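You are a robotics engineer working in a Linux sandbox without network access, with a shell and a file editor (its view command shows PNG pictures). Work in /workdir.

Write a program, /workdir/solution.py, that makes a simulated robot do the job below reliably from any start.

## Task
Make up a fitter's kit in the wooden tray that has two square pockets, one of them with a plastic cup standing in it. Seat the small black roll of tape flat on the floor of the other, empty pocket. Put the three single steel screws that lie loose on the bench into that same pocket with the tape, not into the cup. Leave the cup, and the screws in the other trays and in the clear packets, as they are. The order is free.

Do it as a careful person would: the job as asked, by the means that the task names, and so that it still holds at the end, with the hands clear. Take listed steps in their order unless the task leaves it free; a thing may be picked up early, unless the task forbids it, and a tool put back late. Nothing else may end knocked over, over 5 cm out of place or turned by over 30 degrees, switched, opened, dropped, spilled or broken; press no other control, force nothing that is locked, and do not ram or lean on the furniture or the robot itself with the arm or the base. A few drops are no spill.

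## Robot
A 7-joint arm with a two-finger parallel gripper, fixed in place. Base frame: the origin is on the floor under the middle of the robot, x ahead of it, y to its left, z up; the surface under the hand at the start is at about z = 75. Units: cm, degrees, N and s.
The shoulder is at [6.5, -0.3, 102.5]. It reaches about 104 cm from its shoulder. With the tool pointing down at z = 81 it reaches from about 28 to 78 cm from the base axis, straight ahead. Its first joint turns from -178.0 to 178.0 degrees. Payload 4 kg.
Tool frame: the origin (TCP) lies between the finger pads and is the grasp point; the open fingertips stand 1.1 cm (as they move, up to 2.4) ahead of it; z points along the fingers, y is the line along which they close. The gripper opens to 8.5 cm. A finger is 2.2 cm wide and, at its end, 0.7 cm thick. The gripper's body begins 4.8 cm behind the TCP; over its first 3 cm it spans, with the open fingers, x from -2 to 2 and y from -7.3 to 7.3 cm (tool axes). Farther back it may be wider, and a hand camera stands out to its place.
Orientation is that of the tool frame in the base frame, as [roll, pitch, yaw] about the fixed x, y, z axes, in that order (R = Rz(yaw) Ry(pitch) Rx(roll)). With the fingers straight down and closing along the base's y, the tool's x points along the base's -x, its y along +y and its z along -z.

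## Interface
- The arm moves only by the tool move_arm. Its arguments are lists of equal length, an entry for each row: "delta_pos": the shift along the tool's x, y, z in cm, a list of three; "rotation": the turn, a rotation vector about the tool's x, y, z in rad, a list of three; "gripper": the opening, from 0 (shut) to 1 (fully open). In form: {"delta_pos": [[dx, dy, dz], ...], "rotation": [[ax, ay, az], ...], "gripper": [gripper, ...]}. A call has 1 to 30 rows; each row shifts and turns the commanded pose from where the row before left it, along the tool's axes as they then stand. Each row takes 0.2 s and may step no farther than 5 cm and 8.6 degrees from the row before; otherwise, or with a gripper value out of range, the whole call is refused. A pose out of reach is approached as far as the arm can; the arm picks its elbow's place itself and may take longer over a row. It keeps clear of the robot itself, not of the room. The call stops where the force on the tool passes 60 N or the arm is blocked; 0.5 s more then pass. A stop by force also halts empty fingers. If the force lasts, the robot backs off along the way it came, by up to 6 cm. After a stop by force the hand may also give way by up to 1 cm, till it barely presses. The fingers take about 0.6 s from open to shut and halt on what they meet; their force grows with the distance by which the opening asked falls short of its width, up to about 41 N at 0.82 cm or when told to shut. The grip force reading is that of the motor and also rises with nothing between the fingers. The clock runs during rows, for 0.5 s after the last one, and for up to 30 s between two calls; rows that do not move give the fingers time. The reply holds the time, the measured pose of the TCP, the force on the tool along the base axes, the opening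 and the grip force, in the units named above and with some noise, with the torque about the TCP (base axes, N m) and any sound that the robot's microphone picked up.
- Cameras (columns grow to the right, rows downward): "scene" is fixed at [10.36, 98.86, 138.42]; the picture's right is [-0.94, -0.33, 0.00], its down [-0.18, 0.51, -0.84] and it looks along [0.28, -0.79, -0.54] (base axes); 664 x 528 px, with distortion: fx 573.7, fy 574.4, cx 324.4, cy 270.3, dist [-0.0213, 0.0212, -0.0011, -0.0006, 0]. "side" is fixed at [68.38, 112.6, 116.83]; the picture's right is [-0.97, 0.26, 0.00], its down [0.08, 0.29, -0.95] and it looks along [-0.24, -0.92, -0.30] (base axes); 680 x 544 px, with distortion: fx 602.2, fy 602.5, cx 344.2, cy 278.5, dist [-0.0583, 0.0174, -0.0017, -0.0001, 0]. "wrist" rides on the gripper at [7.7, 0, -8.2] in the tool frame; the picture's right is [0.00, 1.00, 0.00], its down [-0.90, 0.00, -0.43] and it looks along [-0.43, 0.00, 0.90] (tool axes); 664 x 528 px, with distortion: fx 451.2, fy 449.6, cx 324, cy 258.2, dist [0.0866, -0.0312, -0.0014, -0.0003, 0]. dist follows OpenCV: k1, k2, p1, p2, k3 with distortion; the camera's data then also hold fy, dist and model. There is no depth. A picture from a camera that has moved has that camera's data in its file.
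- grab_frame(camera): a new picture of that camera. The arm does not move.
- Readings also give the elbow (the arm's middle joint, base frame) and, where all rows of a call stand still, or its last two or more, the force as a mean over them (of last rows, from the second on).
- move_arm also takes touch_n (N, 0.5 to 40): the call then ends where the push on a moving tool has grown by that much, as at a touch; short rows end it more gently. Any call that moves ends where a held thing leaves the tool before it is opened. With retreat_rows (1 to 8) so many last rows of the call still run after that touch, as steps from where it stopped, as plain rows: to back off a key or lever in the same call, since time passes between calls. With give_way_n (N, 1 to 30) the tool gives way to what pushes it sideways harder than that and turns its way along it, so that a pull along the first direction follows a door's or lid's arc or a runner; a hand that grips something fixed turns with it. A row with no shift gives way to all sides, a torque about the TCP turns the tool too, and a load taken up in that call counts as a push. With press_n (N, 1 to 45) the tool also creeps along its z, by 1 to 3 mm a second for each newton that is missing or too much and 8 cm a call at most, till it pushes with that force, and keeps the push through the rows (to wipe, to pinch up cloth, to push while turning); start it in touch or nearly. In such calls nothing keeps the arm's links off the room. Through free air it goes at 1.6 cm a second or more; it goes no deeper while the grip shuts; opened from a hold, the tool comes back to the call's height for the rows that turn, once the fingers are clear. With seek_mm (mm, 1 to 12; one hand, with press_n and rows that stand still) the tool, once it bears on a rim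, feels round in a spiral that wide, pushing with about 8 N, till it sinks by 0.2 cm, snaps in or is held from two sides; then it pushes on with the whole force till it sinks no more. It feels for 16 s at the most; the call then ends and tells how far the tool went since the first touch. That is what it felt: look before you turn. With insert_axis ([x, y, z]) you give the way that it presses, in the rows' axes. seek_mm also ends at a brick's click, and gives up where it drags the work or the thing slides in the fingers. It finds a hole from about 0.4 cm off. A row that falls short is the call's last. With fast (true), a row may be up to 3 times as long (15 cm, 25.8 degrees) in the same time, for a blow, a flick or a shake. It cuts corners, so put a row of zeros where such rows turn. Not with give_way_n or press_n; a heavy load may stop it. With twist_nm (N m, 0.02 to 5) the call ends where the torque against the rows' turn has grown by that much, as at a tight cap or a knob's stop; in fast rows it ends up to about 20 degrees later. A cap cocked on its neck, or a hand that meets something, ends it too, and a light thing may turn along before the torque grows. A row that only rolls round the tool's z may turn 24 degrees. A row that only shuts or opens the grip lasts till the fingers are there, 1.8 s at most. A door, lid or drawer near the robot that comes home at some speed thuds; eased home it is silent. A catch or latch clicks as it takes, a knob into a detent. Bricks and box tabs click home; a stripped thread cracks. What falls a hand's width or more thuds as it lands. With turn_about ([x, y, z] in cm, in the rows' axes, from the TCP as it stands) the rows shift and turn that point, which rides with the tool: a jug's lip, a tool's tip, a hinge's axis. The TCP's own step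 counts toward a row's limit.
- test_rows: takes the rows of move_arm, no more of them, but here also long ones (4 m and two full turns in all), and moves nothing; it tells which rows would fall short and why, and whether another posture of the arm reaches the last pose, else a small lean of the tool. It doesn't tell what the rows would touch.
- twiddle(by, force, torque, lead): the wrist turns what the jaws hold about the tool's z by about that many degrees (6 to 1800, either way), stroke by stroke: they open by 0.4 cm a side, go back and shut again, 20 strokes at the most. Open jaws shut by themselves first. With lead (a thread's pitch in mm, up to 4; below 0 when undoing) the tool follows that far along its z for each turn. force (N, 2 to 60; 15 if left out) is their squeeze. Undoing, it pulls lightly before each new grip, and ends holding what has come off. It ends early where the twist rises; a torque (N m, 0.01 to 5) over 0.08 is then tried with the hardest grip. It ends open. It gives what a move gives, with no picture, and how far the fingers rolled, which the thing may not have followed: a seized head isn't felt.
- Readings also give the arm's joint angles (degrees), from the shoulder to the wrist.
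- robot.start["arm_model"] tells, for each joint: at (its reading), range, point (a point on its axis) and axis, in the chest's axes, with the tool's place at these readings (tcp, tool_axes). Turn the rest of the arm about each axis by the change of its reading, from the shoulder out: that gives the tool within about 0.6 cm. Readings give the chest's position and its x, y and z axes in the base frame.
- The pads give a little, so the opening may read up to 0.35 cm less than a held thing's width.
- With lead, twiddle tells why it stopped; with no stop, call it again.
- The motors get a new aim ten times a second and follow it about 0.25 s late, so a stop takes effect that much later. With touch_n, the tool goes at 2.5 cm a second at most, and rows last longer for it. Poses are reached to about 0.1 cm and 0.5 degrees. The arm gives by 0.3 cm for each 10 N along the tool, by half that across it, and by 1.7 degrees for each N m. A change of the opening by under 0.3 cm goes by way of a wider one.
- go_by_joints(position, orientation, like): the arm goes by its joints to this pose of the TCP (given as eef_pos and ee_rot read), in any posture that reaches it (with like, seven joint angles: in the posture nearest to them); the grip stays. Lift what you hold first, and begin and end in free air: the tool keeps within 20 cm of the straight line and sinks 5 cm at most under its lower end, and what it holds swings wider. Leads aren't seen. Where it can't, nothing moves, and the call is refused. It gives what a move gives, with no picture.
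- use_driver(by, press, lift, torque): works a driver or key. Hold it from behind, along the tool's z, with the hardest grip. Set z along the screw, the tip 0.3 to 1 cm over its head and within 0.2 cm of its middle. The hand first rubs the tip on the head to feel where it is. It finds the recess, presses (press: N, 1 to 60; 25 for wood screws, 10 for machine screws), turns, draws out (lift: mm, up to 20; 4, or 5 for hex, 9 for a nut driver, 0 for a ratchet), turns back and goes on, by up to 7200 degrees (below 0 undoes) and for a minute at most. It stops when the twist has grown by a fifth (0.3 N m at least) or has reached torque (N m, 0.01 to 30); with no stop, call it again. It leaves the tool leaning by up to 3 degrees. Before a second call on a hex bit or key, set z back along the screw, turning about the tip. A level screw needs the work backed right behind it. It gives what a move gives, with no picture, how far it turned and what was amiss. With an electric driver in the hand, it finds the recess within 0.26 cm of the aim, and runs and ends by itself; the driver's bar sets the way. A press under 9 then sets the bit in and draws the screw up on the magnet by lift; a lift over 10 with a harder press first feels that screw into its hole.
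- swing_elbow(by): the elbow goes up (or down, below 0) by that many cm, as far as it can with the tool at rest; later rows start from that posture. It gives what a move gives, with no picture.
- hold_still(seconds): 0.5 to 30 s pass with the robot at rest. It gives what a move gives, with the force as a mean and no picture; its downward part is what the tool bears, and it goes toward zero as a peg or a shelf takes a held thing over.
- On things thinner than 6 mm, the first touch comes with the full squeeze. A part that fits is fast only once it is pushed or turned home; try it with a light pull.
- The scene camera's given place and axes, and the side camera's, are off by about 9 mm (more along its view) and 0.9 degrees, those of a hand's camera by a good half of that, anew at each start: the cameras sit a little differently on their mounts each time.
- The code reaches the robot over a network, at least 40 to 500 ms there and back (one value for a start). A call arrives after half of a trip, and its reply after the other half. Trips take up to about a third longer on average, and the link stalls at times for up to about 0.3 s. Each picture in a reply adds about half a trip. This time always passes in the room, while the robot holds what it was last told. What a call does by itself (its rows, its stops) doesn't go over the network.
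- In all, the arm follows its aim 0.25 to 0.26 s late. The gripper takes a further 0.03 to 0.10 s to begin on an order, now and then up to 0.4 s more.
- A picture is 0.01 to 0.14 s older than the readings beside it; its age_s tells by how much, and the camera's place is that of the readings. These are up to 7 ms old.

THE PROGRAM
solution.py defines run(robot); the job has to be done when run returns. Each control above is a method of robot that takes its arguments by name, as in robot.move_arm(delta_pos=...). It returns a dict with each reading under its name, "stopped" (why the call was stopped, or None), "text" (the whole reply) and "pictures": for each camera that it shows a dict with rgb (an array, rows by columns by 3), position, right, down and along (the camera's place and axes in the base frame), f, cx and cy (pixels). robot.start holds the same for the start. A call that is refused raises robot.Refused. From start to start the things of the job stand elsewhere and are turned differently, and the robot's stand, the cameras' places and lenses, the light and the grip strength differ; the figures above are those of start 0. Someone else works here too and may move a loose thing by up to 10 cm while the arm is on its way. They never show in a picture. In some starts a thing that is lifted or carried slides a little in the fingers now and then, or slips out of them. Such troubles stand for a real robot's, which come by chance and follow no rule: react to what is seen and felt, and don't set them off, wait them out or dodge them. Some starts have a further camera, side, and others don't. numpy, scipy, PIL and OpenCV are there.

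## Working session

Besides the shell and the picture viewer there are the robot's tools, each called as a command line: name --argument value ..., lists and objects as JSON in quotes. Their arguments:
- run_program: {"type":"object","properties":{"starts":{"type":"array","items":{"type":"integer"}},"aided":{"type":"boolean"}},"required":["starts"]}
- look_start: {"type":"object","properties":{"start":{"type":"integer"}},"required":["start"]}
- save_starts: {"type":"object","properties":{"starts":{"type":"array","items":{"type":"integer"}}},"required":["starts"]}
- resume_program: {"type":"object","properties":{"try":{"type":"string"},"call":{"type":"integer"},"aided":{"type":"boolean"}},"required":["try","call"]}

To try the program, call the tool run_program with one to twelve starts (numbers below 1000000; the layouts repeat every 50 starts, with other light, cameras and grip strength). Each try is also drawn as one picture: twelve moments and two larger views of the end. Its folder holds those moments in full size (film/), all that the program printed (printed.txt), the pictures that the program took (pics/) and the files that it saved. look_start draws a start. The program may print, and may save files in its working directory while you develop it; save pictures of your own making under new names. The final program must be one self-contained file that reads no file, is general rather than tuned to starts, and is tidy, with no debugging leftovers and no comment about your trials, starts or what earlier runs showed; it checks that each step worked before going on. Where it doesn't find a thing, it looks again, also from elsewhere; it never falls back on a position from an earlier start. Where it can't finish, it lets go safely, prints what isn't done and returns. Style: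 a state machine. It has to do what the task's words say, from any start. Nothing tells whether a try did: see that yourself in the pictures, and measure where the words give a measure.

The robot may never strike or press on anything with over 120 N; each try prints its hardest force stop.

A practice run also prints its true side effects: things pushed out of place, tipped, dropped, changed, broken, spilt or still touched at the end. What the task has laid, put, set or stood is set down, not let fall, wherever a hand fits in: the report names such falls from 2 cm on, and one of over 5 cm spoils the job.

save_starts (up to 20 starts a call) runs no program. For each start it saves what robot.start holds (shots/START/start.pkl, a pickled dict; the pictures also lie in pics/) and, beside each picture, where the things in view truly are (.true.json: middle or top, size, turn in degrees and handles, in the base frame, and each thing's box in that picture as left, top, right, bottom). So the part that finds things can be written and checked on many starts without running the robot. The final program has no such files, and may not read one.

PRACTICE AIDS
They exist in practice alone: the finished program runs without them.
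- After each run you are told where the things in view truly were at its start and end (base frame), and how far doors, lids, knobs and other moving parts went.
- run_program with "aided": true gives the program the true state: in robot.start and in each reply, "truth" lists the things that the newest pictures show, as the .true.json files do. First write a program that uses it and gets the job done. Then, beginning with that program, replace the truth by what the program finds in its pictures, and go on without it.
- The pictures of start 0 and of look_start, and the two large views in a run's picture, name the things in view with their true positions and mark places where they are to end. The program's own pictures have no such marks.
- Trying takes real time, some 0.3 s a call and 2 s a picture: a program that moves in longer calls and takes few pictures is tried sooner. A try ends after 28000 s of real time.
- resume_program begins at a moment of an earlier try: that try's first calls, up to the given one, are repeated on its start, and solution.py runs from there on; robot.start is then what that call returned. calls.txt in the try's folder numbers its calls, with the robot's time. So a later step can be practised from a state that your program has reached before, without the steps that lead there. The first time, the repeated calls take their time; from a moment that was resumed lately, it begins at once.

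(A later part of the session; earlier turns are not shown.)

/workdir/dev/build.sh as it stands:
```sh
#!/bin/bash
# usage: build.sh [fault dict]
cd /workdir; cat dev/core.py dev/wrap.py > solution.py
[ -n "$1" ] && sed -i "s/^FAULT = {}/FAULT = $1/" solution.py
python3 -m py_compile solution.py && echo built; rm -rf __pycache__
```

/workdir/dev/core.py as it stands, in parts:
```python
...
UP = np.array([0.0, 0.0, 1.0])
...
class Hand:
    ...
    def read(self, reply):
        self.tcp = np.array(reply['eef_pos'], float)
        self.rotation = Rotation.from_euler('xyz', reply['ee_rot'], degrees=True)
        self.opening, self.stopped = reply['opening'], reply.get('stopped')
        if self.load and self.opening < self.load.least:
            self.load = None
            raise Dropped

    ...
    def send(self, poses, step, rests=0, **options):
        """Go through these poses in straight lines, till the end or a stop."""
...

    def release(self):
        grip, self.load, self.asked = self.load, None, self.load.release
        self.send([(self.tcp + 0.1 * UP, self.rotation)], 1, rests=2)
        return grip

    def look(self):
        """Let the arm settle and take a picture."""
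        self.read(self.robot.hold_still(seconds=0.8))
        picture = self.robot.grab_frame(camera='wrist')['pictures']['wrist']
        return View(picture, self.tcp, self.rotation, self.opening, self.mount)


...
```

run_program --starts '[0,2,3,8,11,16,17,18]'

```text
start 0: the program ran to its end; ended at 223 s after 110 calls; force stops 0; side effects: none; picture: runs/016_start0/film.png
truly, at the start (base frame, cm): black insulating tape middle [24.2, 48.2, 75.9], turned 8.0 degrees; screw middle [37.6, 54.6, 75.2], turned -146.0 degrees; screw middle [33.1, 55.1, 75.2], turned -72.0 degrees; screw middle [25.8, 33.5, 75.2], turned -175.0 degrees; spare phone middle [31.4, 23.2, 75.5], turned -82.0 degrees; blanking plate middle [45.4, 27.4, 76.8], turned 180.0 degrees; blanking plate middle [51.8, 28.5, 78.2], turned -97.0 degrees; blanking plate middle [50.3, 27.7, 76.6], turned 37.0 degrees; earbud case lid middle [39.9, 13.2, 77.4], turned to -0.0 degrees (shut 0.0, open 100.0); blanking plate middle [50.6, 25.0, 76.5], turned -180.0 degrees; green bottle cap middle [49.1, 21.2, 76.2], turned -90.0 degrees; earbud case middle [39.9, 13.3, 76.0], turned -42.0 degrees; blanking plate middle [54.2, 28.9, 76.4], turned -97.0 degrees; fennel sachet middle [50.5, 21.1, 75.4], its own corners [[46.4, 24.6, 75.4], [46.4, 17.6, 75.4], [54.5, 17.6, 75.4], [54.5, 24.6, 75.4]], 100% lying open; blanking plate middle [57.6, 26.1, 77.4], turned 152.0 degrees; socket insert middle [57.1, 27.2, 76.0], turned 7.0 degrees
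truly, at the end (base frame, cm): black insulating tape middle [80.0, 12.2, 76.6], turned -51.0 degrees; divided wooden tray near part top [81.4, 12.5, 75.7], turned 12.0 degrees; screw middle [84.4, 12.9, 75.9], turned 98.0 degrees; screw middle [83.7, 13.0, 75.9], turned -82.0 degrees; screw middle [83.2, 12.9, 75.9], turned 98.0 degrees; divided wooden tray middle [85.7, 13.4, 77.9], turned 12.0 degrees; plastic cup middle [90.3, 14.4, 79.5], turned -89.0 degrees; screw tray middle [79.8, 27.7, 77.9], turned -29.0 degrees; oil bottle cap middle [62.4, 15.5, 76.6], turned 111.0 degrees; clear wrapper middle [66.0, 24.4, 75.6], its own corners [[62.2, 24.5, 75.6], [66.6, 20.7, 76.4], [69.8, 24.1, 75.3], [65.3, 28.0, 76.2]], 100% lying open; small oil bottle middle [60.3, 14.6, 76.5], turned 111.0 degrees; blanking plate middle [98.3, 17.4, 76.5], turned 32.0 degrees; pink string middle [62.2, 19.1, 75.4]; blanking plate middle [100.5, 10.8, 76.1], turned 149.0 degrees; blanking plate middle [100.4, 15.3, 75.5], turned 8.0 degrees; blanking plate middle [102.4, 13.2, 76.5], turned -32.0 degrees
truly, parts that move: earbud case lid turns from 0 (shut) to 100 (open) degrees: -0 at the start, -0 to -0 on the way, -0 at the end; piano switch rocker turns from 0 (shut) to 10 (open) degrees: 0 at the start, 0 to 0 on the way, 0 at the end; piano switch rocker turns from 0 (shut) to 10 (open) degrees: 0 at the start, 0 to 0 on the way, 0 at the end; piano switch rocker turns from 0 (shut) to 10 (open) degrees: -0 at the start, -0 to -0 on the way, 0 at the end
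V | i T c a s k | i p c a s k | i p c a s k | i p c a s k | .

start 2: the program ran to its end; ended at 296 s after 162 calls; force stops 0; side effects: none; picture: runs/016_start2/film.png
truly, at the start (base frame, cm): black insulating tape middle [41.1, 60.2, 75.9], turned -136.0 degrees; screw middle [40.7, 66.5, 75.2], turned 170.0 degrees; screw middle [42.7, 78.2, 75.2], turned 117.0 degrees; screw middle [43.2, 53.7, 75.2], turned 90.0 degrees; spare phone middle [36.4, 28.2, 75.5], turned -82.0 degrees; blanking plate middle [50.4, 32.4, 76.8], turned 180.0 degrees; earbud case lid middle [44.9, 18.2, 77.4], turned to -0.0 degrees (shut 0.0, open 100.0); earbud case middle [44.9, 18.4, 76.0], turned -42.0 degrees; blanking plate middle [55.3, 32.7, 76.6], turned 37.0 degrees; blanking plate middle [56.8, 33.5, 78.2], turned -97.0 degrees; blanking plate middle [55.6, 30.0, 76.5], turned -180.0 degrees; green bottle cap middle [54.1, 26.2, 76.2], turned -90.0 degrees; fennel sachet middle [55.5, 26.1, 75.4], its own corners [[51.4, 29.6, 75.4], [51.4, 22.6, 75.4], [59.5, 22.6, 75.4], [59.5, 29.6, 75.4]], 100% lying open
truly, at the end (base frame, cm): black insulating tape middle [84.8, 17.5, 76.6], turned 178.0 degrees; divided wooden tray near part top [86.4, 17.9, 75.7], turned 10.0 degrees; screw middle [88.2, 18.1, 75.9], turned 115.0 degrees; screw middle [88.7, 18.2, 75.9], turned 109.0 degrees; screw middle [89.2, 18.3, 75.9], turned 100.0 degrees; divided wooden tray middle [90.7, 18.6, 77.9], turned 10.0 degrees; plastic cup middle [95.3, 19.5, 79.5], turned -91.0 degrees; screw tray middle [84.8, 32.7, 77.9], turned -29.0 degrees; oil bottle cap middle [67.4, 20.5, 76.6], turned 111.0 degrees; clear wrapper middle [70.9, 29.4, 75.6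], its own corners [[67.2, 29.5, 75.6], [71.6, 25.7, 76.4], [74.8, 29.1, 75.3], [70.3, 33.1, 76.2]], 100% lying open; blanking plate middle [103.3, 22.4, 76.5], turned 32.0 degrees; small oil bottle middle [65.3, 19.7, 76.5], turned 111.0 degrees; pink string middle [67.2, 24.1, 75.4]; blanking plate middle [105.5, 15.8, 76.1], turned 149.0 degrees; blanking plate middle [105.4, 20.3, 75.5], turned 8.0 degrees; piano switch rocker middle [77.5, 39.2, 76.6], turned to -0.0 degrees (shut 0.0, open 10.0)
truly, parts that move: earbud case lid turns from 0 (shut) to 100 (open) degrees: -0 at the start, -0 to -0 on the way, -0 at the end; piano switch rocker turns from 0 (shut) to 10 (open) degrees: 0 at the start, 0 to 0 on the way, -0 at the end; piano switch rocker turns from 0 (shut) to 10 (open) degrees: 0 at the start, 0 to 0 on the way, 0 at the end; piano switch rocker turns from 0 (shut) to 10 (open) degrees: 0 at the start, 0 to 0 on the way, 0 at the end; piano switch rocker turns from 0 (shut) to 10 (open) degrees: 0 at the start, 0 to 0 on the way, 0 at the end
V | i T c a s k | i p c a s k | i d i d i p c a s k | SEARCH | i d i d i p c a s k | .

start 3: the program ran to its end; ended at 253 s after 138 calls; force stops 0; side effects: none; picture: runs/016_start3/film.png
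truly, at the start (base frame, cm): black insulating tape middle [34.3, 43.2, 75.9], turned -146.0 degrees; screw middle [45.6, 40.8, 75.2], turned 89.0 degrees; screw middle [37.8, 73.6, 75.2], turned 58.0 degrees; screw middle [48.7, 65.4, 75.2], turned -92.0 degrees; spare phone middle [36.4, 28.2, 75.5], turned -82.0 degrees; earbud case lid middle [44.9, 18.2, 77.4], turned to -0.0 degrees (shut 0.0, open 100.0); earbud case middle [44.9, 18.3, 76.0], turned -42.0 degrees; blanking plate middle [50.4, 32.4, 76.8], turned 180.0 degrees; green bottle cap middle [54.1, 26.2, 76.2], turned -90.0 degrees; blanking plate middle [55.6, 30.0, 76.5], turned -180.0 degrees; blanking plate middle [56.8, 33.5, 78.2], turned -97.0 degrees
truly, at the end (base frame, cm): black insulating tape middle [84.9, 18.1, 76.6], turned 156.0 degrees; divided wooden tray near part top [86.2, 18.2, 75.7], turned 9.0 degrees; screw middle [89.0, 18.7, 75.9], turned 96.0 degrees; screw middle [88.5, 18.6, 75.9], turned 102.0 degrees; screw middle [88.0, 18.7, 75.9], turned -89.0 degrees; divided wooden tray middle [90.5, 18.9, 77.9], turned 9.0 degrees; plastic cup middle [95.1, 19.7, 79.5], turned -93.0 degrees; screw tray middle [84.8, 32.7, 77.9], turned -29.0 degrees; oil bottle cap middle [67.4, 20.5, 76.6], turned 111.0 degrees; clear wrapper middle [71.0, 29.4, 75.6], its own corners [[67.2, 29.5, 75.6], [71.6, 25.7, 76.4], [74.8, 29.1, 75.3], [70.3, 33.0, 76.2]], 100% lying open; pink string middle [67.2, 24.1, 75.4]; small oil bottle middle [65.3, 19.6, 76.5], turned 111.0 degrees; blanking plate middle [103.3, 22.4, 76.5], turned 32.0 degrees; blanking plate middle [105.5, 15.8, 76.1], turned 149.0 degrees; blanking plate middle [105.4, 20.3, 75.5], turned 8.0 degrees; piano switch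 middle [76.5, 39.3, 76.4], turned -94.0 degrees
truly, parts that move: earbud case lid turns from 0 (shut) to 100 (open) degrees: -0 at the start, -0 to -0 on the way, -0 at the end; piano switch rocker turns from 0 (shut) to 10 (open) degrees: 0 at the start, 0 to 0 on the way, 0 at the end; piano switch rocker turns from 0 (shut) to 10 (open) degrees: 0 at the start, 0 to 0 on the way, 0 at the end; piano switch rocker turns from 0 (shut) to 10 (open) degrees: -0 at the start, -0 to -0 on the way, -0 at the end; piano switch rocker turns from 0 (shut) to 10 (open) degrees: 0 at the start, 0 to 0 on the way, 0 at the end; piano switch rocker turns from 0 (shut) to 10 (open) degrees: 0 at the start, 0 to 0 on the way, 0 at the end
V | i T c a s k | i p c a s k | i d i p c a s k | i d i d i p c a s k | .

start 8: the program ran to its end; ended at 212 s after 119 calls; force stops 0; side effects: none; picture: runs/016_start8/film.png
truly, at the start (base frame, cm): black insulating tape middle [41.7, 61.6, 75.9], turned 139.0 degrees; screw middle [43.3, 50.8, 75.2], turned 100.0 degrees; screw middle [32.4, 70.1, 75.2], turned -72.0 degrees; screw middle [28.3, 61.7, 75.2], turned -13.0 degrees; black phone middle [49.9, 15.1, 75.9], turned -71.0 degrees; earbud case lid middle [39.9, 18.2, 77.4], turned to -0.0 degrees (shut 0.0, open 100.0); small oil bottle middle [60.3, 19.6, 76.5], turned 111.0 degrees; green bottle cap middle [49.1, 26.2, 76.2], turned -90.0 degrees; earbud case middle [39.9, 18.3, 76.0], turned -42.0 degrees; fennel sachet middle [50.5, 26.1, 75.4], its own corners [[46.4, 29.6, 75.4], [46.4, 22.6, 75.4], [54.5, 22.6, 75.4], [54.5, 29.6, 75.4]], 100% lying open; oil bottle cap middle [62.4, 20.5, 76.6], turned 111.0 degrees; blanking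 plate middle [50.6, 30.0, 76.5], turned -180.0 degrees; blanking plate middle [51.8, 33.5, 78.2], turned -97.0 degrees; blanking plate middle [57.6, 31.1, 77.4], turned 152.0 degrees; blanking plate middle [50.3, 32.7, 76.6], turned 37.0 degrees; blanking plate middle [45.4, 32.4, 76.8], turned 180.0 degrees
truly, at the end (base frame, cm): black insulating tape middle [80.2, 17.5, 76.6], turned 89.0 degrees; divided wooden tray near part top [81.4, 17.7, 75.7], turned 11.0 degrees; screw middle [84.4, 18.1, 75.9], turned 99.0 degrees; screw middle [83.9, 18.3, 76.0], turned -82.0 degrees; screw middle [83.4, 18.7, 75.9], turned -92.0 degrees; divided wooden tray middle [85.7, 18.5, 77.9], turned 11.0 degrees; plastic cup middle [90.4, 19.5, 79.5], turned -90.0 degrees; screw tray middle [79.8, 32.7, 77.9], turned -29.0 degrees; oil bottle cap middle [62.4, 20.5, 76.6], turned 111.0 degrees; clear wrapper middle [66.0, 29.4, 75.6], its own corners [[62.2, 29.5, 75.6], [66.6, 25.7, 76.4], [69.8, 29.1, 75.3], [65.3, 33.0, 76.2]], 100% lying open; blanking plate middle [98.3, 22.4, 76.5], turned 32.0 degrees; small oil bottle middle [60.3, 19.6, 76.5], turned 111.0 degrees; pink string middle [62.2, 24.1, 75.4]; blanking plate middle [100.5, 15.8, 76.1], turned 149.0 degrees; blanking plate middle [100.4, 20.3, 75.5], turned 8.0 degrees; blanking plate middle [102.4, 18.2, 76.5], turned -32.0 degrees
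truly, parts that move: earbud case lid turns from 0 (shut) to 100 (open) degrees: -0 at the start, -0 to -0 on the way, -0 at the end; piano switch rocker turns from 0 (shut) to 10 (open) degrees: 0 at the start, 0 to 0 on the way, 0 at the end; piano switch rocker turns from 0 (shut) to 10 (open) degrees: 0 at the start, 0 to 0 on the way, 0 at the end; piano switch rocker turns from 0 (shut) to 10 (open) degrees: 0 at the start, 0 to 0 on the way, 0 at the end; piano switch rocker turns from 0 (shut) to 10 (open) degrees: 0 at the start, 0 to 0 on the way, 0 at the end
V | i T c a s k | i p c a s k | i p c a s k | i d i p c a s k | .

start 11: the program ran to its end; ended at 232 s after 119 calls; force stops 0; side effects: none; picture: runs/016_start11/film.png
truly, at the start (base frame, cm): black insulating tape middle [29.2, 27.3, 75.9], turned 103.0 degrees; screw middle [45.0, 54.4, 75.2], turned -47.0 degrees; screw middle [45.9, 67.3, 75.2], turned -145.0 degrees; screw middle [26.1, 33.2, 75.2], turned 63.0 degrees; spare phone middle [31.4, 18.2, 75.5], turned -82.0 degrees
truly, at the end (base frame, cm): black insulating tape middle [80.1, 7.7, 76.6], turned 65.0 degrees; divided wooden tray near part top [81.4, 7.9, 75.7], turned 11.0 degrees; screw middle [84.5, 8.7, 75.9], turned -82.0 degrees; screw middle [83.4, 7.7, 75.9], turned 99.0 degrees; screw middle [83.9, 8.4, 75.9], turned 102.0 degrees; divided wooden tray middle [85.7, 8.7, 77.9], turned 11.0 degrees; plastic cup middle [90.4, 9.5, 79.5], turned -91.0 degrees; screw tray middle [79.8, 22.7, 77.9], turned -29.0 degrees; oil bottle cap middle [62.4, 10.5, 76.6], turned 111.0 degrees; clear wrapper middle [66.0, 19.4, 75.6], its own corners [[62.2, 19.5, 75.6], [66.6, 15.7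, 76.4], [69.8, 19.1, 75.3], [65.3, 23.0, 76.2]], 100% lying open; blanking plate middle [98.3, 12.4, 76.5], turned 32.0 degrees; small oil bottle middle [60.3, 9.6, 76.5], turned 111.0 degrees; pink string middle [62.2, 14.1, 75.4]; blanking plate middle [100.5, 5.8, 76.1], turned 149.0 degrees; blanking plate middle [100.4, 10.3, 75.5], turned 8.0 degrees; piano switch rocker middle [72.5, 29.2, 76.6], turned to -0.0 degrees (shut 0.0, open 10.0)
truly, parts that move: piano switch rocker turns from 0 (shut) to 10 (open) degrees: 0 at the start, 0 to 0 on the way, 0 at the end; piano switch rocker turns from 0 (shut) to 10 (open) degrees: 0 at the start, 0 to 0 on the way, 0 at the end; earbud case lid turns from 0 (shut) to 100 (open) degrees: -0 at the start, -0 to -0 on the way, -0 at the end; piano switch rocker turns from 0 (shut) to 10 (open) degrees: -0 at the start, -0 to -0 on the way, -0 at the end
V | i T c a s k | i p c a s k | i p c a s k | i d i p c a s k | .

start 16: the program ran to its end; ended at 245 s after 137 calls; force stops 0; side effects: none; picture: runs/016_start16/film.png
truly, at the start (base frame, cm): black insulating tape middle [25.2, 27.3, 75.9], turned -27.0 degrees; divided wooden tray near part top [81.5, 7.7, 75.7], turned 11.0 degrees; screw middle [45.1, 37.0, 75.2], turned -162.0 degrees; screw middle [39.4, 38.7, 75.2], turned 21.0 degrees; screw middle [36.8, 45.7, 75.2], turned -153.0 degrees; jute sacking middle [52.4, -14.4, 76.0], its own corners [[32.2, 8.5, 75.3], [41.9, -44.6, 75.2], [74.9, -38.6, 75.4], [64.6, 12.3, 75.4]], 70% lying open; earbud case lid middle [39.9, 8.2, 77.4], turned to -0.0 degrees (shut 0.0, open 100.0); black phone middle [49.9, 5.1, 75.9], turned -71.0 degrees; earbud case middle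 [39.9, 8.3, 76.0], turned -42.0 degrees; small oil bottle middle [60.3, 9.6, 76.5], turned 111.0 degrees; green bottle cap middle [49.1, 16.2, 76.2], turned -90.0 degrees; oil bottle cap middle [62.4, 10.5, 76.6], turned 111.0 degrees; fennel sachet middle [50.5, 16.1, 75.4], its own corners [[46.4, 19.6, 75.4], [46.4, 12.6, 75.4], [54.5, 12.6, 75.4], [54.5, 19.6, 75.4]], 100% lying open; blanking plate middle [50.6, 20.0, 76.5], turned -180.0 degrees
truly, at the end (base frame, cm): black insulating tape middle [79.9, 7.6, 76.6], turned -62.0 degrees; divided wooden tray near part top [81.4, 7.9, 75.7], turned 10.0 degrees; screw middle [83.4, 8.1, 75.9], turned 129.0 degrees; screw middle [84.1, 8.8, 75.9], turned -77.0 degrees; screw middle [84.9, 8.6, 75.9], turned 92.0 degrees; divided wooden tray middle [85.7, 8.7, 77.9], turned 10.0 degrees; plastic cup middle [90.4, 9.6, 79.5], turned -91.0 degrees; screw tray middle [79.8, 22.7, 77.9], turned -29.0 degrees; oil bottle cap middle [62.4, 10.5, 76.6], turned 111.0 degrees; clear wrapper middle [66.0, 19.4, 75.6], its own corners [[62.2, 19.5, 75.6], [66.6, 15.7, 76.4], [69.8, 19.1, 75.3], [65.3, 23.0, 76.2]], 100% lying open; blanking plate middle [98.3, 12.4, 76.5], turned 32.0 degrees; small oil bottle middle [60.3, 9.6, 76.5], turned 111.0 degrees; pink string middle [62.2, 14.1, 75.4]; blanking plate middle [100.5, 5.8, 76.1], turned 149.0 degrees; blanking plate middle [100.4, 10.3, 75.5], turned 8.0 degrees; piano switch rocker middle [72.5, 29.2, 76.6], turned to -0.0 degrees (shut 0.0, open 10.0)
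truly, parts that move: earbud case lid turns from 0 (shut) to 100 (open) degrees: -0 at the start, -0 to -0 on the way, -0 at the end; piano switch rocker turns from 0 (shut) to 10 (open) degrees: 0 at the start, 0 to 0 on the way, -0 at the end
V | i T c DROP i SEARCH | i T c a s k | i p c a s k | i p c a s k | i p c a s k | .

start 17: the program ran to its end; ended at 204 s after 119 calls; force stops 0; side effects: none; picture: runs/016_start17/film.png
truly, at the start (base frame, cm): black insulating tape middle [24.4, 50.2, 75.9], turned 132.0 degrees; screw middle [40.0, 69.0, 75.2], turned 146.0 degrees; screw middle [39.1, 32.9, 75.2], turned 113.0 degrees; earbud case lid middle [39.9, 13.2, 77.4], turned to -0.0 degrees (shut 0.0, open 100.0); black phone middle [49.9, 10.1, 75.9], turned -71.0 degrees; earbud case middle [39.9, 13.4, 76.0], turned -42.0 degrees; green bottle cap middle [49.1, 21.2, 76.2], turned -90.0 degrees; small oil bottle middle [60.3, 14.7, 76.5], turned 111.0 degrees; fennel sachet middle [50.5, 21.1, 75.4], its own corners [[46.4, 24.6, 75.4], [46.4, 17.6, 75.4], [54.5, 17.6, 75.4], [54.5, 24.6, 75.4]], 100% lying open; blanking plate middle [50.6, 25.0, 76.5], turned -180.0 degrees; oil bottle cap middle [62.4, 15.5, 76.6], turned 111.0 degrees; blanking plate middle [51.8, 28.5, 78.2], turned -97.0 degrees; blanking plate middle [45.4, 27.4, 76.8], turned 180.0 degrees; blanking plate middle [50.3, 27.7, 76.6], turned 37.0 degrees; blanking plate middle [57.6, 26.1, 77.4], turned 152.0 degrees; jute sacking middle [52.4, -9.4, 76.0], its own corners [[32.2, 13.5, 75.3], [41.9, -39.6, 75.2], [74.9, -33.6, 75.4], [64.6, 17.4, 75.4]], 70% lying open
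truly, at the end (base frame, cm): black insulating tape middle [80.1, 12.6, 76.6], turned 75.0 degrees; divided wooden tray near part top [81.5, 12.8, 75.7], turned 11.0 degrees; screw middle [83.9, 13.3, 75.9], turned 107.0 degrees; screw middle [83.5, 13.0, 75.9], turned 115.0 degrees; screw middle [84.4, 13.4, 75.9], turned 99.0 degrees; divided wooden tray middle [85.7, 13.6, 77.9], turned 11.0 degrees; plastic cup middle [90.4, 14.5, 79.5], turned -90.0 degrees; screw tray middle [79.8, 27.7, 77.9], turned -29.0 degrees; oil bottle cap middle [62.4, 15.5, 76.6], turned 111.0 degrees; clear wrapper middle [65.9, 24.4, 75.6], its own corners [[62.2, 24.5, 75.6], [66.6, 20.7, 76.4], [69.8, 24.1, 75.3], [65.3, 28.1, 76.2]], 100% lying open; blanking plate middle [98.3, 17.4, 76.5], turned 32.0 degrees; small oil bottle middle [60.3, 14.7, 76.5], turned 111.0 degrees; pink string middle [62.2, 19.1, 75.4]; blanking plate middle [100.5, 10.8, 76.1], turned 149.0 degrees; blanking plate middle [100.4, 15.3, 75.5], turned 8.0 degrees; piano switch rocker middle [72.5, 34.2, 76.6], turned to -0.0 degrees (shut 0.0, open 10.0)
truly, parts that move: earbud case lid turns from 0 (shut) to 100 (open) degrees: -0 at the start, -0 to -0 on the way, -0 at the end; piano switch rocker turns from 0 (shut) to 10 (open) degrees: 0 at the start, 0 to 0 on the way, 0 at the end; piano switch rocker turns from 0 (shut) to 10 (open) degrees: 0 at the start, 0 to 0 on the way, 0 at the end; piano switch rocker turns from 0 (shut) to 10 (open) degrees: -0 at the start, -0 to -0 on the way, -0 at the end; piano switch rocker turns from 0 (shut) to 10 (open) degrees: -0 at the start, -0 to -0 on the way, -0 at the end; piano switch rocker turns from 0 (shut) to 10 (open) degrees: 0 at the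 start, 0 to 0 on the way, 0 at the end
V | i T c a s k | i p c a s k | i d i p c a s k | i p c a s k | .

start 18: the program ran to its end; ended at 251 s after 119 calls; force stops 0; side effects: none; picture: runs/016_start18/film.png
truly, at the start (base frame, cm): black insulating tape middle [30.4, 58.7, 75.9], turned 146.0 degrees; screw middle [37.4, 65.8, 75.2], turned -100.0 degrees; screw middle [36.2, 52.8, 75.2], turned -111.0 degrees; screw middle [32.1, 35.0, 75.2], turned -116.0 degrees; earbud case lid middle [44.9, 13.2, 77.4], turned to -0.0 degrees (shut 0.0, open 100.0); earbud case middle [44.9, 13.3, 76.0], turned -42.0 degrees; green bottle cap middle [54.1, 21.2, 76.2], turned -90.0 degrees; black phone middle [54.9, 10.1, 75.9], turned -71.0 degrees; blanking plate middle [50.4, 27.4, 76.8], turned 180.0 degrees; spare phone middle [36.4, 23.2, 75.5], turned -82.0 degrees; blanking plate middle [55.6, 25.0, 76.5], turned -180.0 degrees; fennel sachet middle [55.5, 21.1, 75.4], its own corners [[51.4, 24.6, 75.4], [51.4, 17.6, 75.4], [59.5, 17.6, 75.4], [59.5, 24.6, 75.4]], 100% lying open; blanking plate middle [56.8, 28.5, 78.2], turned -97.0 degrees; blanking plate middle [55.3, 27.7, 76.6], turned 37.0 degrees; blanking plate middle [62.6, 26.1, 77.4], turned 152.0 degrees; small oil bottle middle [65.3, 14.6, 76.5], turned 111.0 degrees
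truly, at the end (base frame, cm): black insulating tape middle [84.7, 12.7, 76.6], turned 88.0 degrees; divided wooden tray near part top [86.3, 12.9, 75.7], turned 11.0 degrees; screw middle [88.5, 13.5, 76.3], turned -64.0 degrees; screw middle [89.2, 13.6, 75.9], turned -77.0 degrees; screw middle [88.6, 13.4, 75.9], turned -90.0 degrees; divided wooden tray middle [90.6, 13.7, 77.9], turned 11.0 degrees; plastic cup middle [95.2, 14.6, 79.5], turned -91.0 degrees; screw tray middle [84.8, 27.7, 77.9], turned -29.0 degrees; oil bottle cap middle [67.4, 15.5, 76.6], turned 111.0 degrees; clear wrapper middle [71.0, 24.4, 75.6], its own corners [[67.2, 24.5, 75.6], [71.6, 20.7, 76.4], [74.8, 24.1, 75.3], [70.3, 28.0, 76.2]], 100% lying open; small oil bottle middle [65.3, 14.6, 76.5], turned 111.0 degrees; pink string middle [67.2, 19.1, 75.4]; blanking plate middle [103.3, 17.4, 76.5], turned 32.0 degrees; blanking plate middle [105.5, 10.8, 76.1], turned 149.0 degrees; blanking plate middle [105.4, 15.3, 75.5], turned 8.0 degrees; piano switch middle [76.5, 34.3, 76.4], turned -94.0 degrees
truly, parts that move: earbud case lid turns from 0 (shut) to 100 (open) degrees: -0 at the start, -0 to -0 on the way, -0 at the end; piano switch rocker turns from 0 (shut) to 10 (open) degrees: -0 at the start, -0 to -0 on the way, 0 at the end; piano switch rocker turns from 0 (shut) to 10 (open) degrees: 0 at the start, 0 to 0 on the way, 0 at the end; piano switch rocker turns from 0 (shut) to 10 (open) degrees: 0 at the start, 0 to 0 on the way, 0 at the end
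V | i T c a s k | i p c a s k | i p c a s k | i d i p c a s k | .
```

```bash
cd /workdir; cut -c1-170 runs/016_start16/trace.txt | sed -n 16,75p; echo; grep -E "sightings|target|SEARCH" runs/016_start2/trace.txt; cat runs/016_start16/printed.txt | head; ls runs/016_start16
```

```text
  sightings (25.25,27.44) 0.89 (91.49,10.12) 0.58 (58.64,10.05) 0.54 cpu 8.9
  tray (81.47,7.78) 11.1 s0.78 c0.91 level 75.29 offset 0.00 mount [-0.178  0.059 -0.425  0.007  0.005  0.002]
CHOOSE misses 0 drags 0 balks 0 searches 0 in 0
  target (25.25,27.44) 0 s0.89 
INSPECT misses 0 drags 0 balks 0 searches 0 in 0
   t47 tip [24.2  25.54 86.99] err 0.30 F [-0.3, -0.1, 0.4] open 8.51/0N j [ 54  11   0 132  -1  29   2]  
   view 7
  target (25.18,27.39) 0 s0.87 
GRIP_TAPE misses 0 drags 0 balks 0 searches 0 in 0
   t51 tip [25.44 27.61 80.29] err 0.29 F [0.2, -0.1, 0.3] open 6.79/0N j [ 56  23   2 133  -3  17   3]  
   t53 tip [25.38 27.91 76.44] err 0.19 F [0.1, 0.6, -0.4] open 6.79/0N j [ 55  30   1 135  -3   8   3] {'touch_n': 2.5} 
   t54 tip [25.42 27.97 76.04] err 0.03 F [0.6, -0.7, 1.1] open 4.85/29N j [ 55  30   1 134  -3   8   3]  
   t56 tip [25.36 27.84 79.71] err 0.15 F [0.7, 0.4, 0.1] open 4.85/29N j [ 56  23   2 133  -3  16   3]  
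CARRY misses 0 drags 0 balks 0 searches 0 in 0
   t57 tip [25.36 27.85 82.56] err 0.34 F [0.5, 0.2, -1.7] open 4.85/29N j [ 56  18   2 131  -2  22   2]  
   t59 tip [42.19 51.91 82.76] err 0.34 F [-0.3, 0.8, 0.2] open 3.80/0N j [57 48  4 71 -3 54  2]  stopped in row 9: the held thing left the tool; th
AFTER_DROP misses 0 drags 0 balks 0 searches 0 in 0
INSPECT misses 0 drags 0 balks 0 searches 0 in 0
   t60 tip [42.05 51.96 85.57] err 0.15 F [0.0, 0.1, -0.5] open 3.80/0N j [57 46  4 69 -3 57  2]  
   t62 tip [41.15 50.06 87.14] err 0.24 F [0.4, -0.3, -0.4] open 8.51/0N j [57 37  3 90 -4 33  3]  
   view 8
  target (42.19,51.91) 0 s1.00 
SEARCH misses 0 drags 0 balks 0 searches 0 in 0
   t65 tip [41.41 50.09 97.09] err 0.32 F [0.3, 0.2, 0.1] open 8.51/0N j [56 30  3 81 -2 49  2]  
   t68 tip [ 37.3   58.67 107.27] err 0.10 F [0.8, -0.9, -0.5] open 8.51/0N j [66 28  8 71 -5 52  3]  
   view 9
   t72 tip [ 25.86  37.44 111.09] err 0.15 F [0.0, 0.5, 0.4] open 8.51/0N j [ 67  -3   5 101   0  57   0]  
   view 10
   t76 tip [ 45.29  28.56 111.31] err 0.15 F [0.0, -0.7, -0.3] open 8.51/0N j [51  5 17 92 -2 58  2]  
   view 11
   t80 tip [ 72.12  11.48 109.49] err 0.52 F [0.1, -0.2, 0.0] open 8.51/0N j [ 26  25  27  76 -19  46  14]  
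   view 12
  sightings (34.97,41.89) 0.98 (91.44,10.17) 0.56 (58.81,9.81) 0.52 cpu 1.9
CHOOSE misses 0 drags 0 balks 0 searches 1 in 0
  target (34.97,41.89) 0 s0.98 
INSPECT misses 0 drags 0 balks 0 searches 1 in 0
   t88 tip [33.37 40.22 86.97] err 0.48 F [-0.1, 0.5, -0.4] open 8.51/0N j [ 64  24  11 115 -13  22  12]  
   view 13
  target (34.96,41.88) 0 s0.92 
GRIP_TAPE misses 0 drags 0 balks 0 searches 1 in 0
   t91 tip [35.2  42.27 80.19] err 0.14 F [1.2, -0.6, -0.5] open 6.85/0N j [ 63  38  11 101 -12  34  11]  
   t93 tip [35.2  42.28 76.6 ] err 0.05 F [-0.2, -0.7, -0.5] open 6.85/0N j [ 61  42   9 102 -13  30  12] {'touch_n': 2.5} 
   t95 tip [35.24 42.35 76.14] err 0.03 F [-0.9, -0.3, 0.2] open 4.64/32N j [ 61  41   9 102 -13  30  12]  
   t96 tip [35.28 42.3  79.48] err 0.10 F [0.0, 0.2, -0.1] open 4.64/31N j [ 62  38  11 100 -12  35  10]  
CARRY misses 0 drags 0 balks 0 searches 1 in 0
   t98 tip [35.33 42.29 83.13] err 0.24 F [0.2, -0.5, -0.2] open 4.64/31N j [ 63  35  12  98 -10  40   9]  
   t99 tip [42.01 51.71 82.54] err 0.38 F [0.3, 0.1, -0.7] open 4.64/31N j [ 62  48  13  72 -12  53   8]  
   t104 tip [68.37  5.32 83.01] err 0.37 F [-0.3, -0.4, -0.1] open 4.64/31N j [ 15  48  21  73 -21  55  20]  
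AIM misses 0 drags 0 balks 0 searches 1 in 0
   t106 tip [77.59  6.94 85.59] err 0.08 F [0.0, 0.6, 0.3] open 4.64/32N j [ 11  60  21  40 -20  74  14]  
   view 14
  tray (81.54,7.79) 11.3 s0.65 c0.19 level 75.29 offset -0.44 mount 
SET_DOWN misses 0 drags 0 balks 0 searches 1 in 0
   t108 tip [80.62  7.57 82.8 ] err 0.13 F [0.6, 0.7, 0.1] open 4.64/32N j [  9  68  21  27 -21  79  11]  
   t112 tip [80.66  7.53 77.07] err 0.49 F [0.3, -0.2, -0.1] open 4.64/31N j [ 10  71  20  32 -21  71  12] {'touch_n': 2.5} stopped in row 13: the force on the tool chang
   t113 tip [80.67  7.63 77.26] err 0.11 F [1.3, -0.7, 0.1] open 5.37/0N j [ 10  71  20  31 -21  72  12]  
   t114 tip [80.7   7.79 82.97] err 0.18 F [0.4, 0.8, -0.1] open 5.37/0N j [ 10  68  20  27 -20  78  11]  
CHECK_POCKET misses 0 drags 0 balks 0 searches 1 in 0
   t116 tip [80.13  7.57 85.6 ] err 0.18 F [-0.5, -0.6, -0.3] open 5.37/0N j [ 10  66  20  28 -20  80  11]  
   t117 tip [80.03  7.48 88.25] err 0.16 F [-0.5, -0.1, -0.2] open 8.53/0N j [ 16  48  23  72 -36  37  31]  

  sightings (41.14,60.27) 0.86 (63.94,19.94) 0.55 (96.60,19.92) 0.52 cpu 8.3
  target (41.14,60.27) 0 s0.86 
  target (41.12,60.27) 0 s0.87 
  sightings (43.21,53.75) 0.53 (42.72,78.24) 0.51 (40.76,66.52) 0.49 cpu 11.8
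  target (43.21,53.75) 90 s0.53 
  target (43.28,53.73) 90 s0.48 
  sightings (42.72,78.24) 0.51 (40.76,66.52) 0.49 cpu 0.1
  target (42.72,78.24) 115 s0.51 
  target (42.76,78.22) 117 s0.52 
  target (40.77,66.53) 172 s0.32 
  target (38.08,61.09) 159 s0.38 
  sightings  cpu 0.1
  target (38.08,61.09) 159 s0.38 
SEARCH misses 0 drags 2 balks 0 searches 0 in 2
  sightings (40.07,76.10) 0.74* (43.15,53.95) 0.24* cpu 22.3
  target (40.07,76.10) 122 s0.74 *
  target (40.16,76.10) 126 s0.50 *
  target (36.66,72.36) 120 s0.56 
  target (33.42,65.51) 163 s0.40 
  sightings (43.15,53.95) 0.24* cpu 0.1
  target (33.42,65.51) 163 s0.40 
V | i T c DROP i SEARCH | i T c a s k | i p c a s k | i p c a s k | i p c a s k | .
calls.txt
film
film.png
pics
printed.txt
solution.py
trace.txt
views.pkl
```

View /workdir/runs/016_start16/film.png

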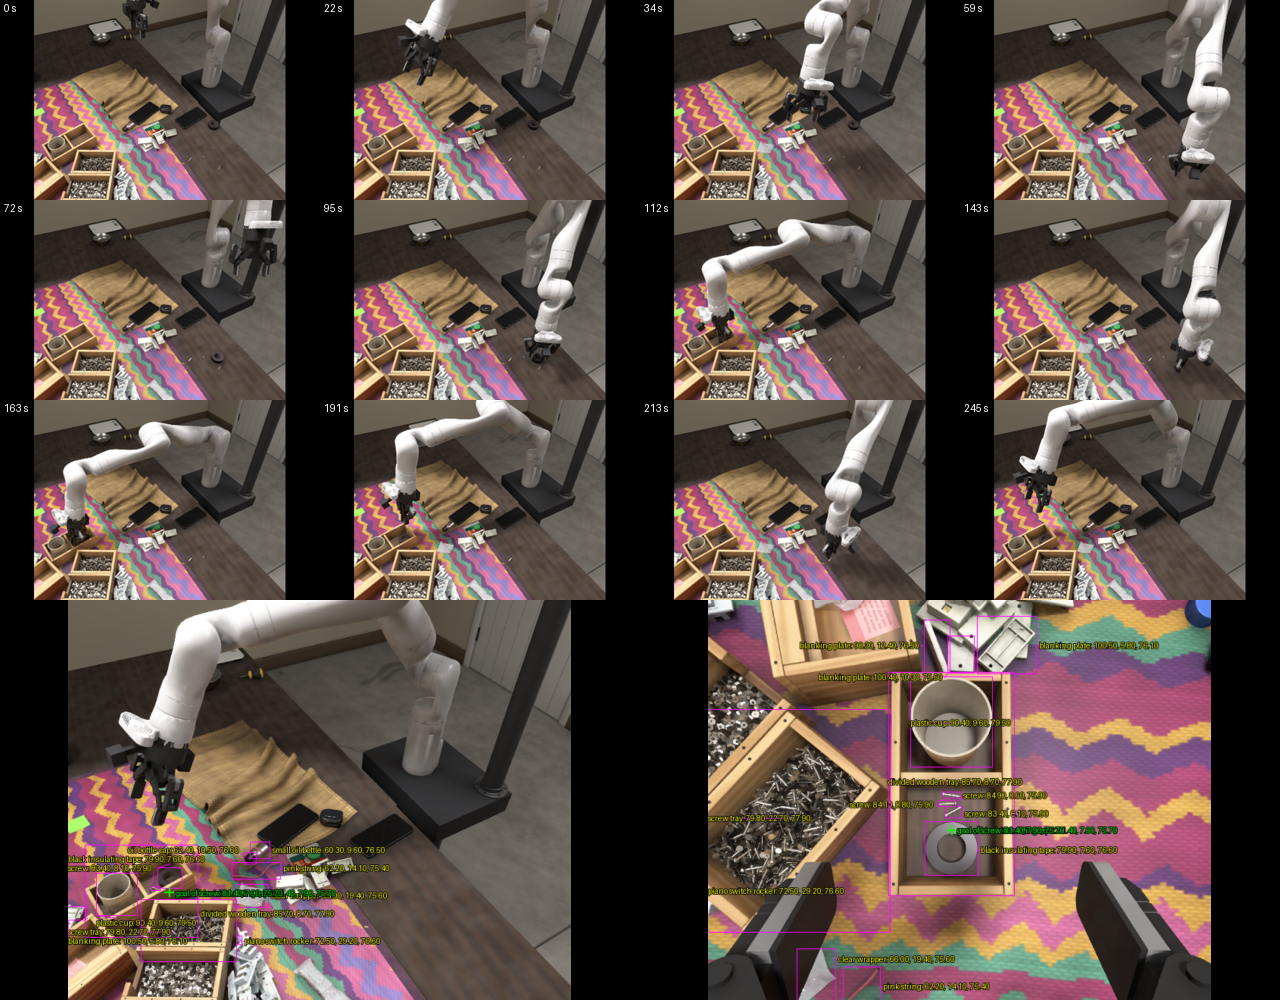

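```bash
cd /workdir; grep -nE "18[0-9]\.|19[0-3]\." runs/015_start5/calls.txt | cut -c1-200 | head; for r in runs/01[56]_*; do echo $r $(grep -A3 SET_DOWN $r/trace.txt | grep -E "^   t" | awk 'NR%3==2{printf "z%s ", $0 ~ /stopped/ ? "S" : "-"} NR%3==0{match($0,/open [0-9.]+/); printf "%s; ", substr($0,RSTART+5,RLENGTH-5)}'); done; grep -h "cpu" runs/016*/trace.txt | awk '{print $NF}' | sort -n | tail -5
```

```text
98:98 181.0 s move_arm
99:99 184.2 s move_arm
100:100 190.2 s move_arm
101:101 191.6 s move_arm
102:102 192.7 s move_arm
runs/015_start1 zS 5.35; z- 2.30; z- 2.23; z- 2.24;
runs/015_start5 zS 5.33; z- 2.07; z- 1.85; zS 2.33;
runs/016_start0 zS 5.33; z- 2.20; z- 2.18; z- 2.20;
runs/016_start11 zS 5.27; z- 2.35; z- 2.34; z- 2.32;
runs/016_start16 zS 5.37; z- 2.41; z- 2.35; z- 2.30;
runs/016_start17 zS 5.29; z- 2.24; z- 2.34; z- 2.36;
runs/016_start18 zS 5.31; z- 2.09; zS 1.96; z- 1.97;
runs/016_start2 zS 5.32; zS 2.31; z- 2.02; zS 2.09;
runs/016_start3 zS 5.35; zS 2.15; zS 2.28; z- 1.99;
runs/016_start8 zS 5.28; z- 2.30; z- 2.28; z- 2.23;
11.3
11.6
11.8
12.5
22.3
```

```bash
cd /workdir; python3 - <<'E'
import re
s=open('dev/core.py').read()
old=s[s.index("    def release(self):"):s.index("    def look(self):")]
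new='''    def release(self):
        """Open a little, and wait till the fingers have done so."""
        self.load, self.asked = None, self.load.release
        self.send([(self.tcp + 0.1 * UP, self.rotation)], 1, rests=2)
        for _ in range(3):
            if self.opening < self.asked - 0.15:
                self.read(self.robot.hold_still(seconds=0.5))

'''
s=s.replace(old,new)
open('dev/core.py','w').write(s)
E
dev/build.sh
```

```text
built
```

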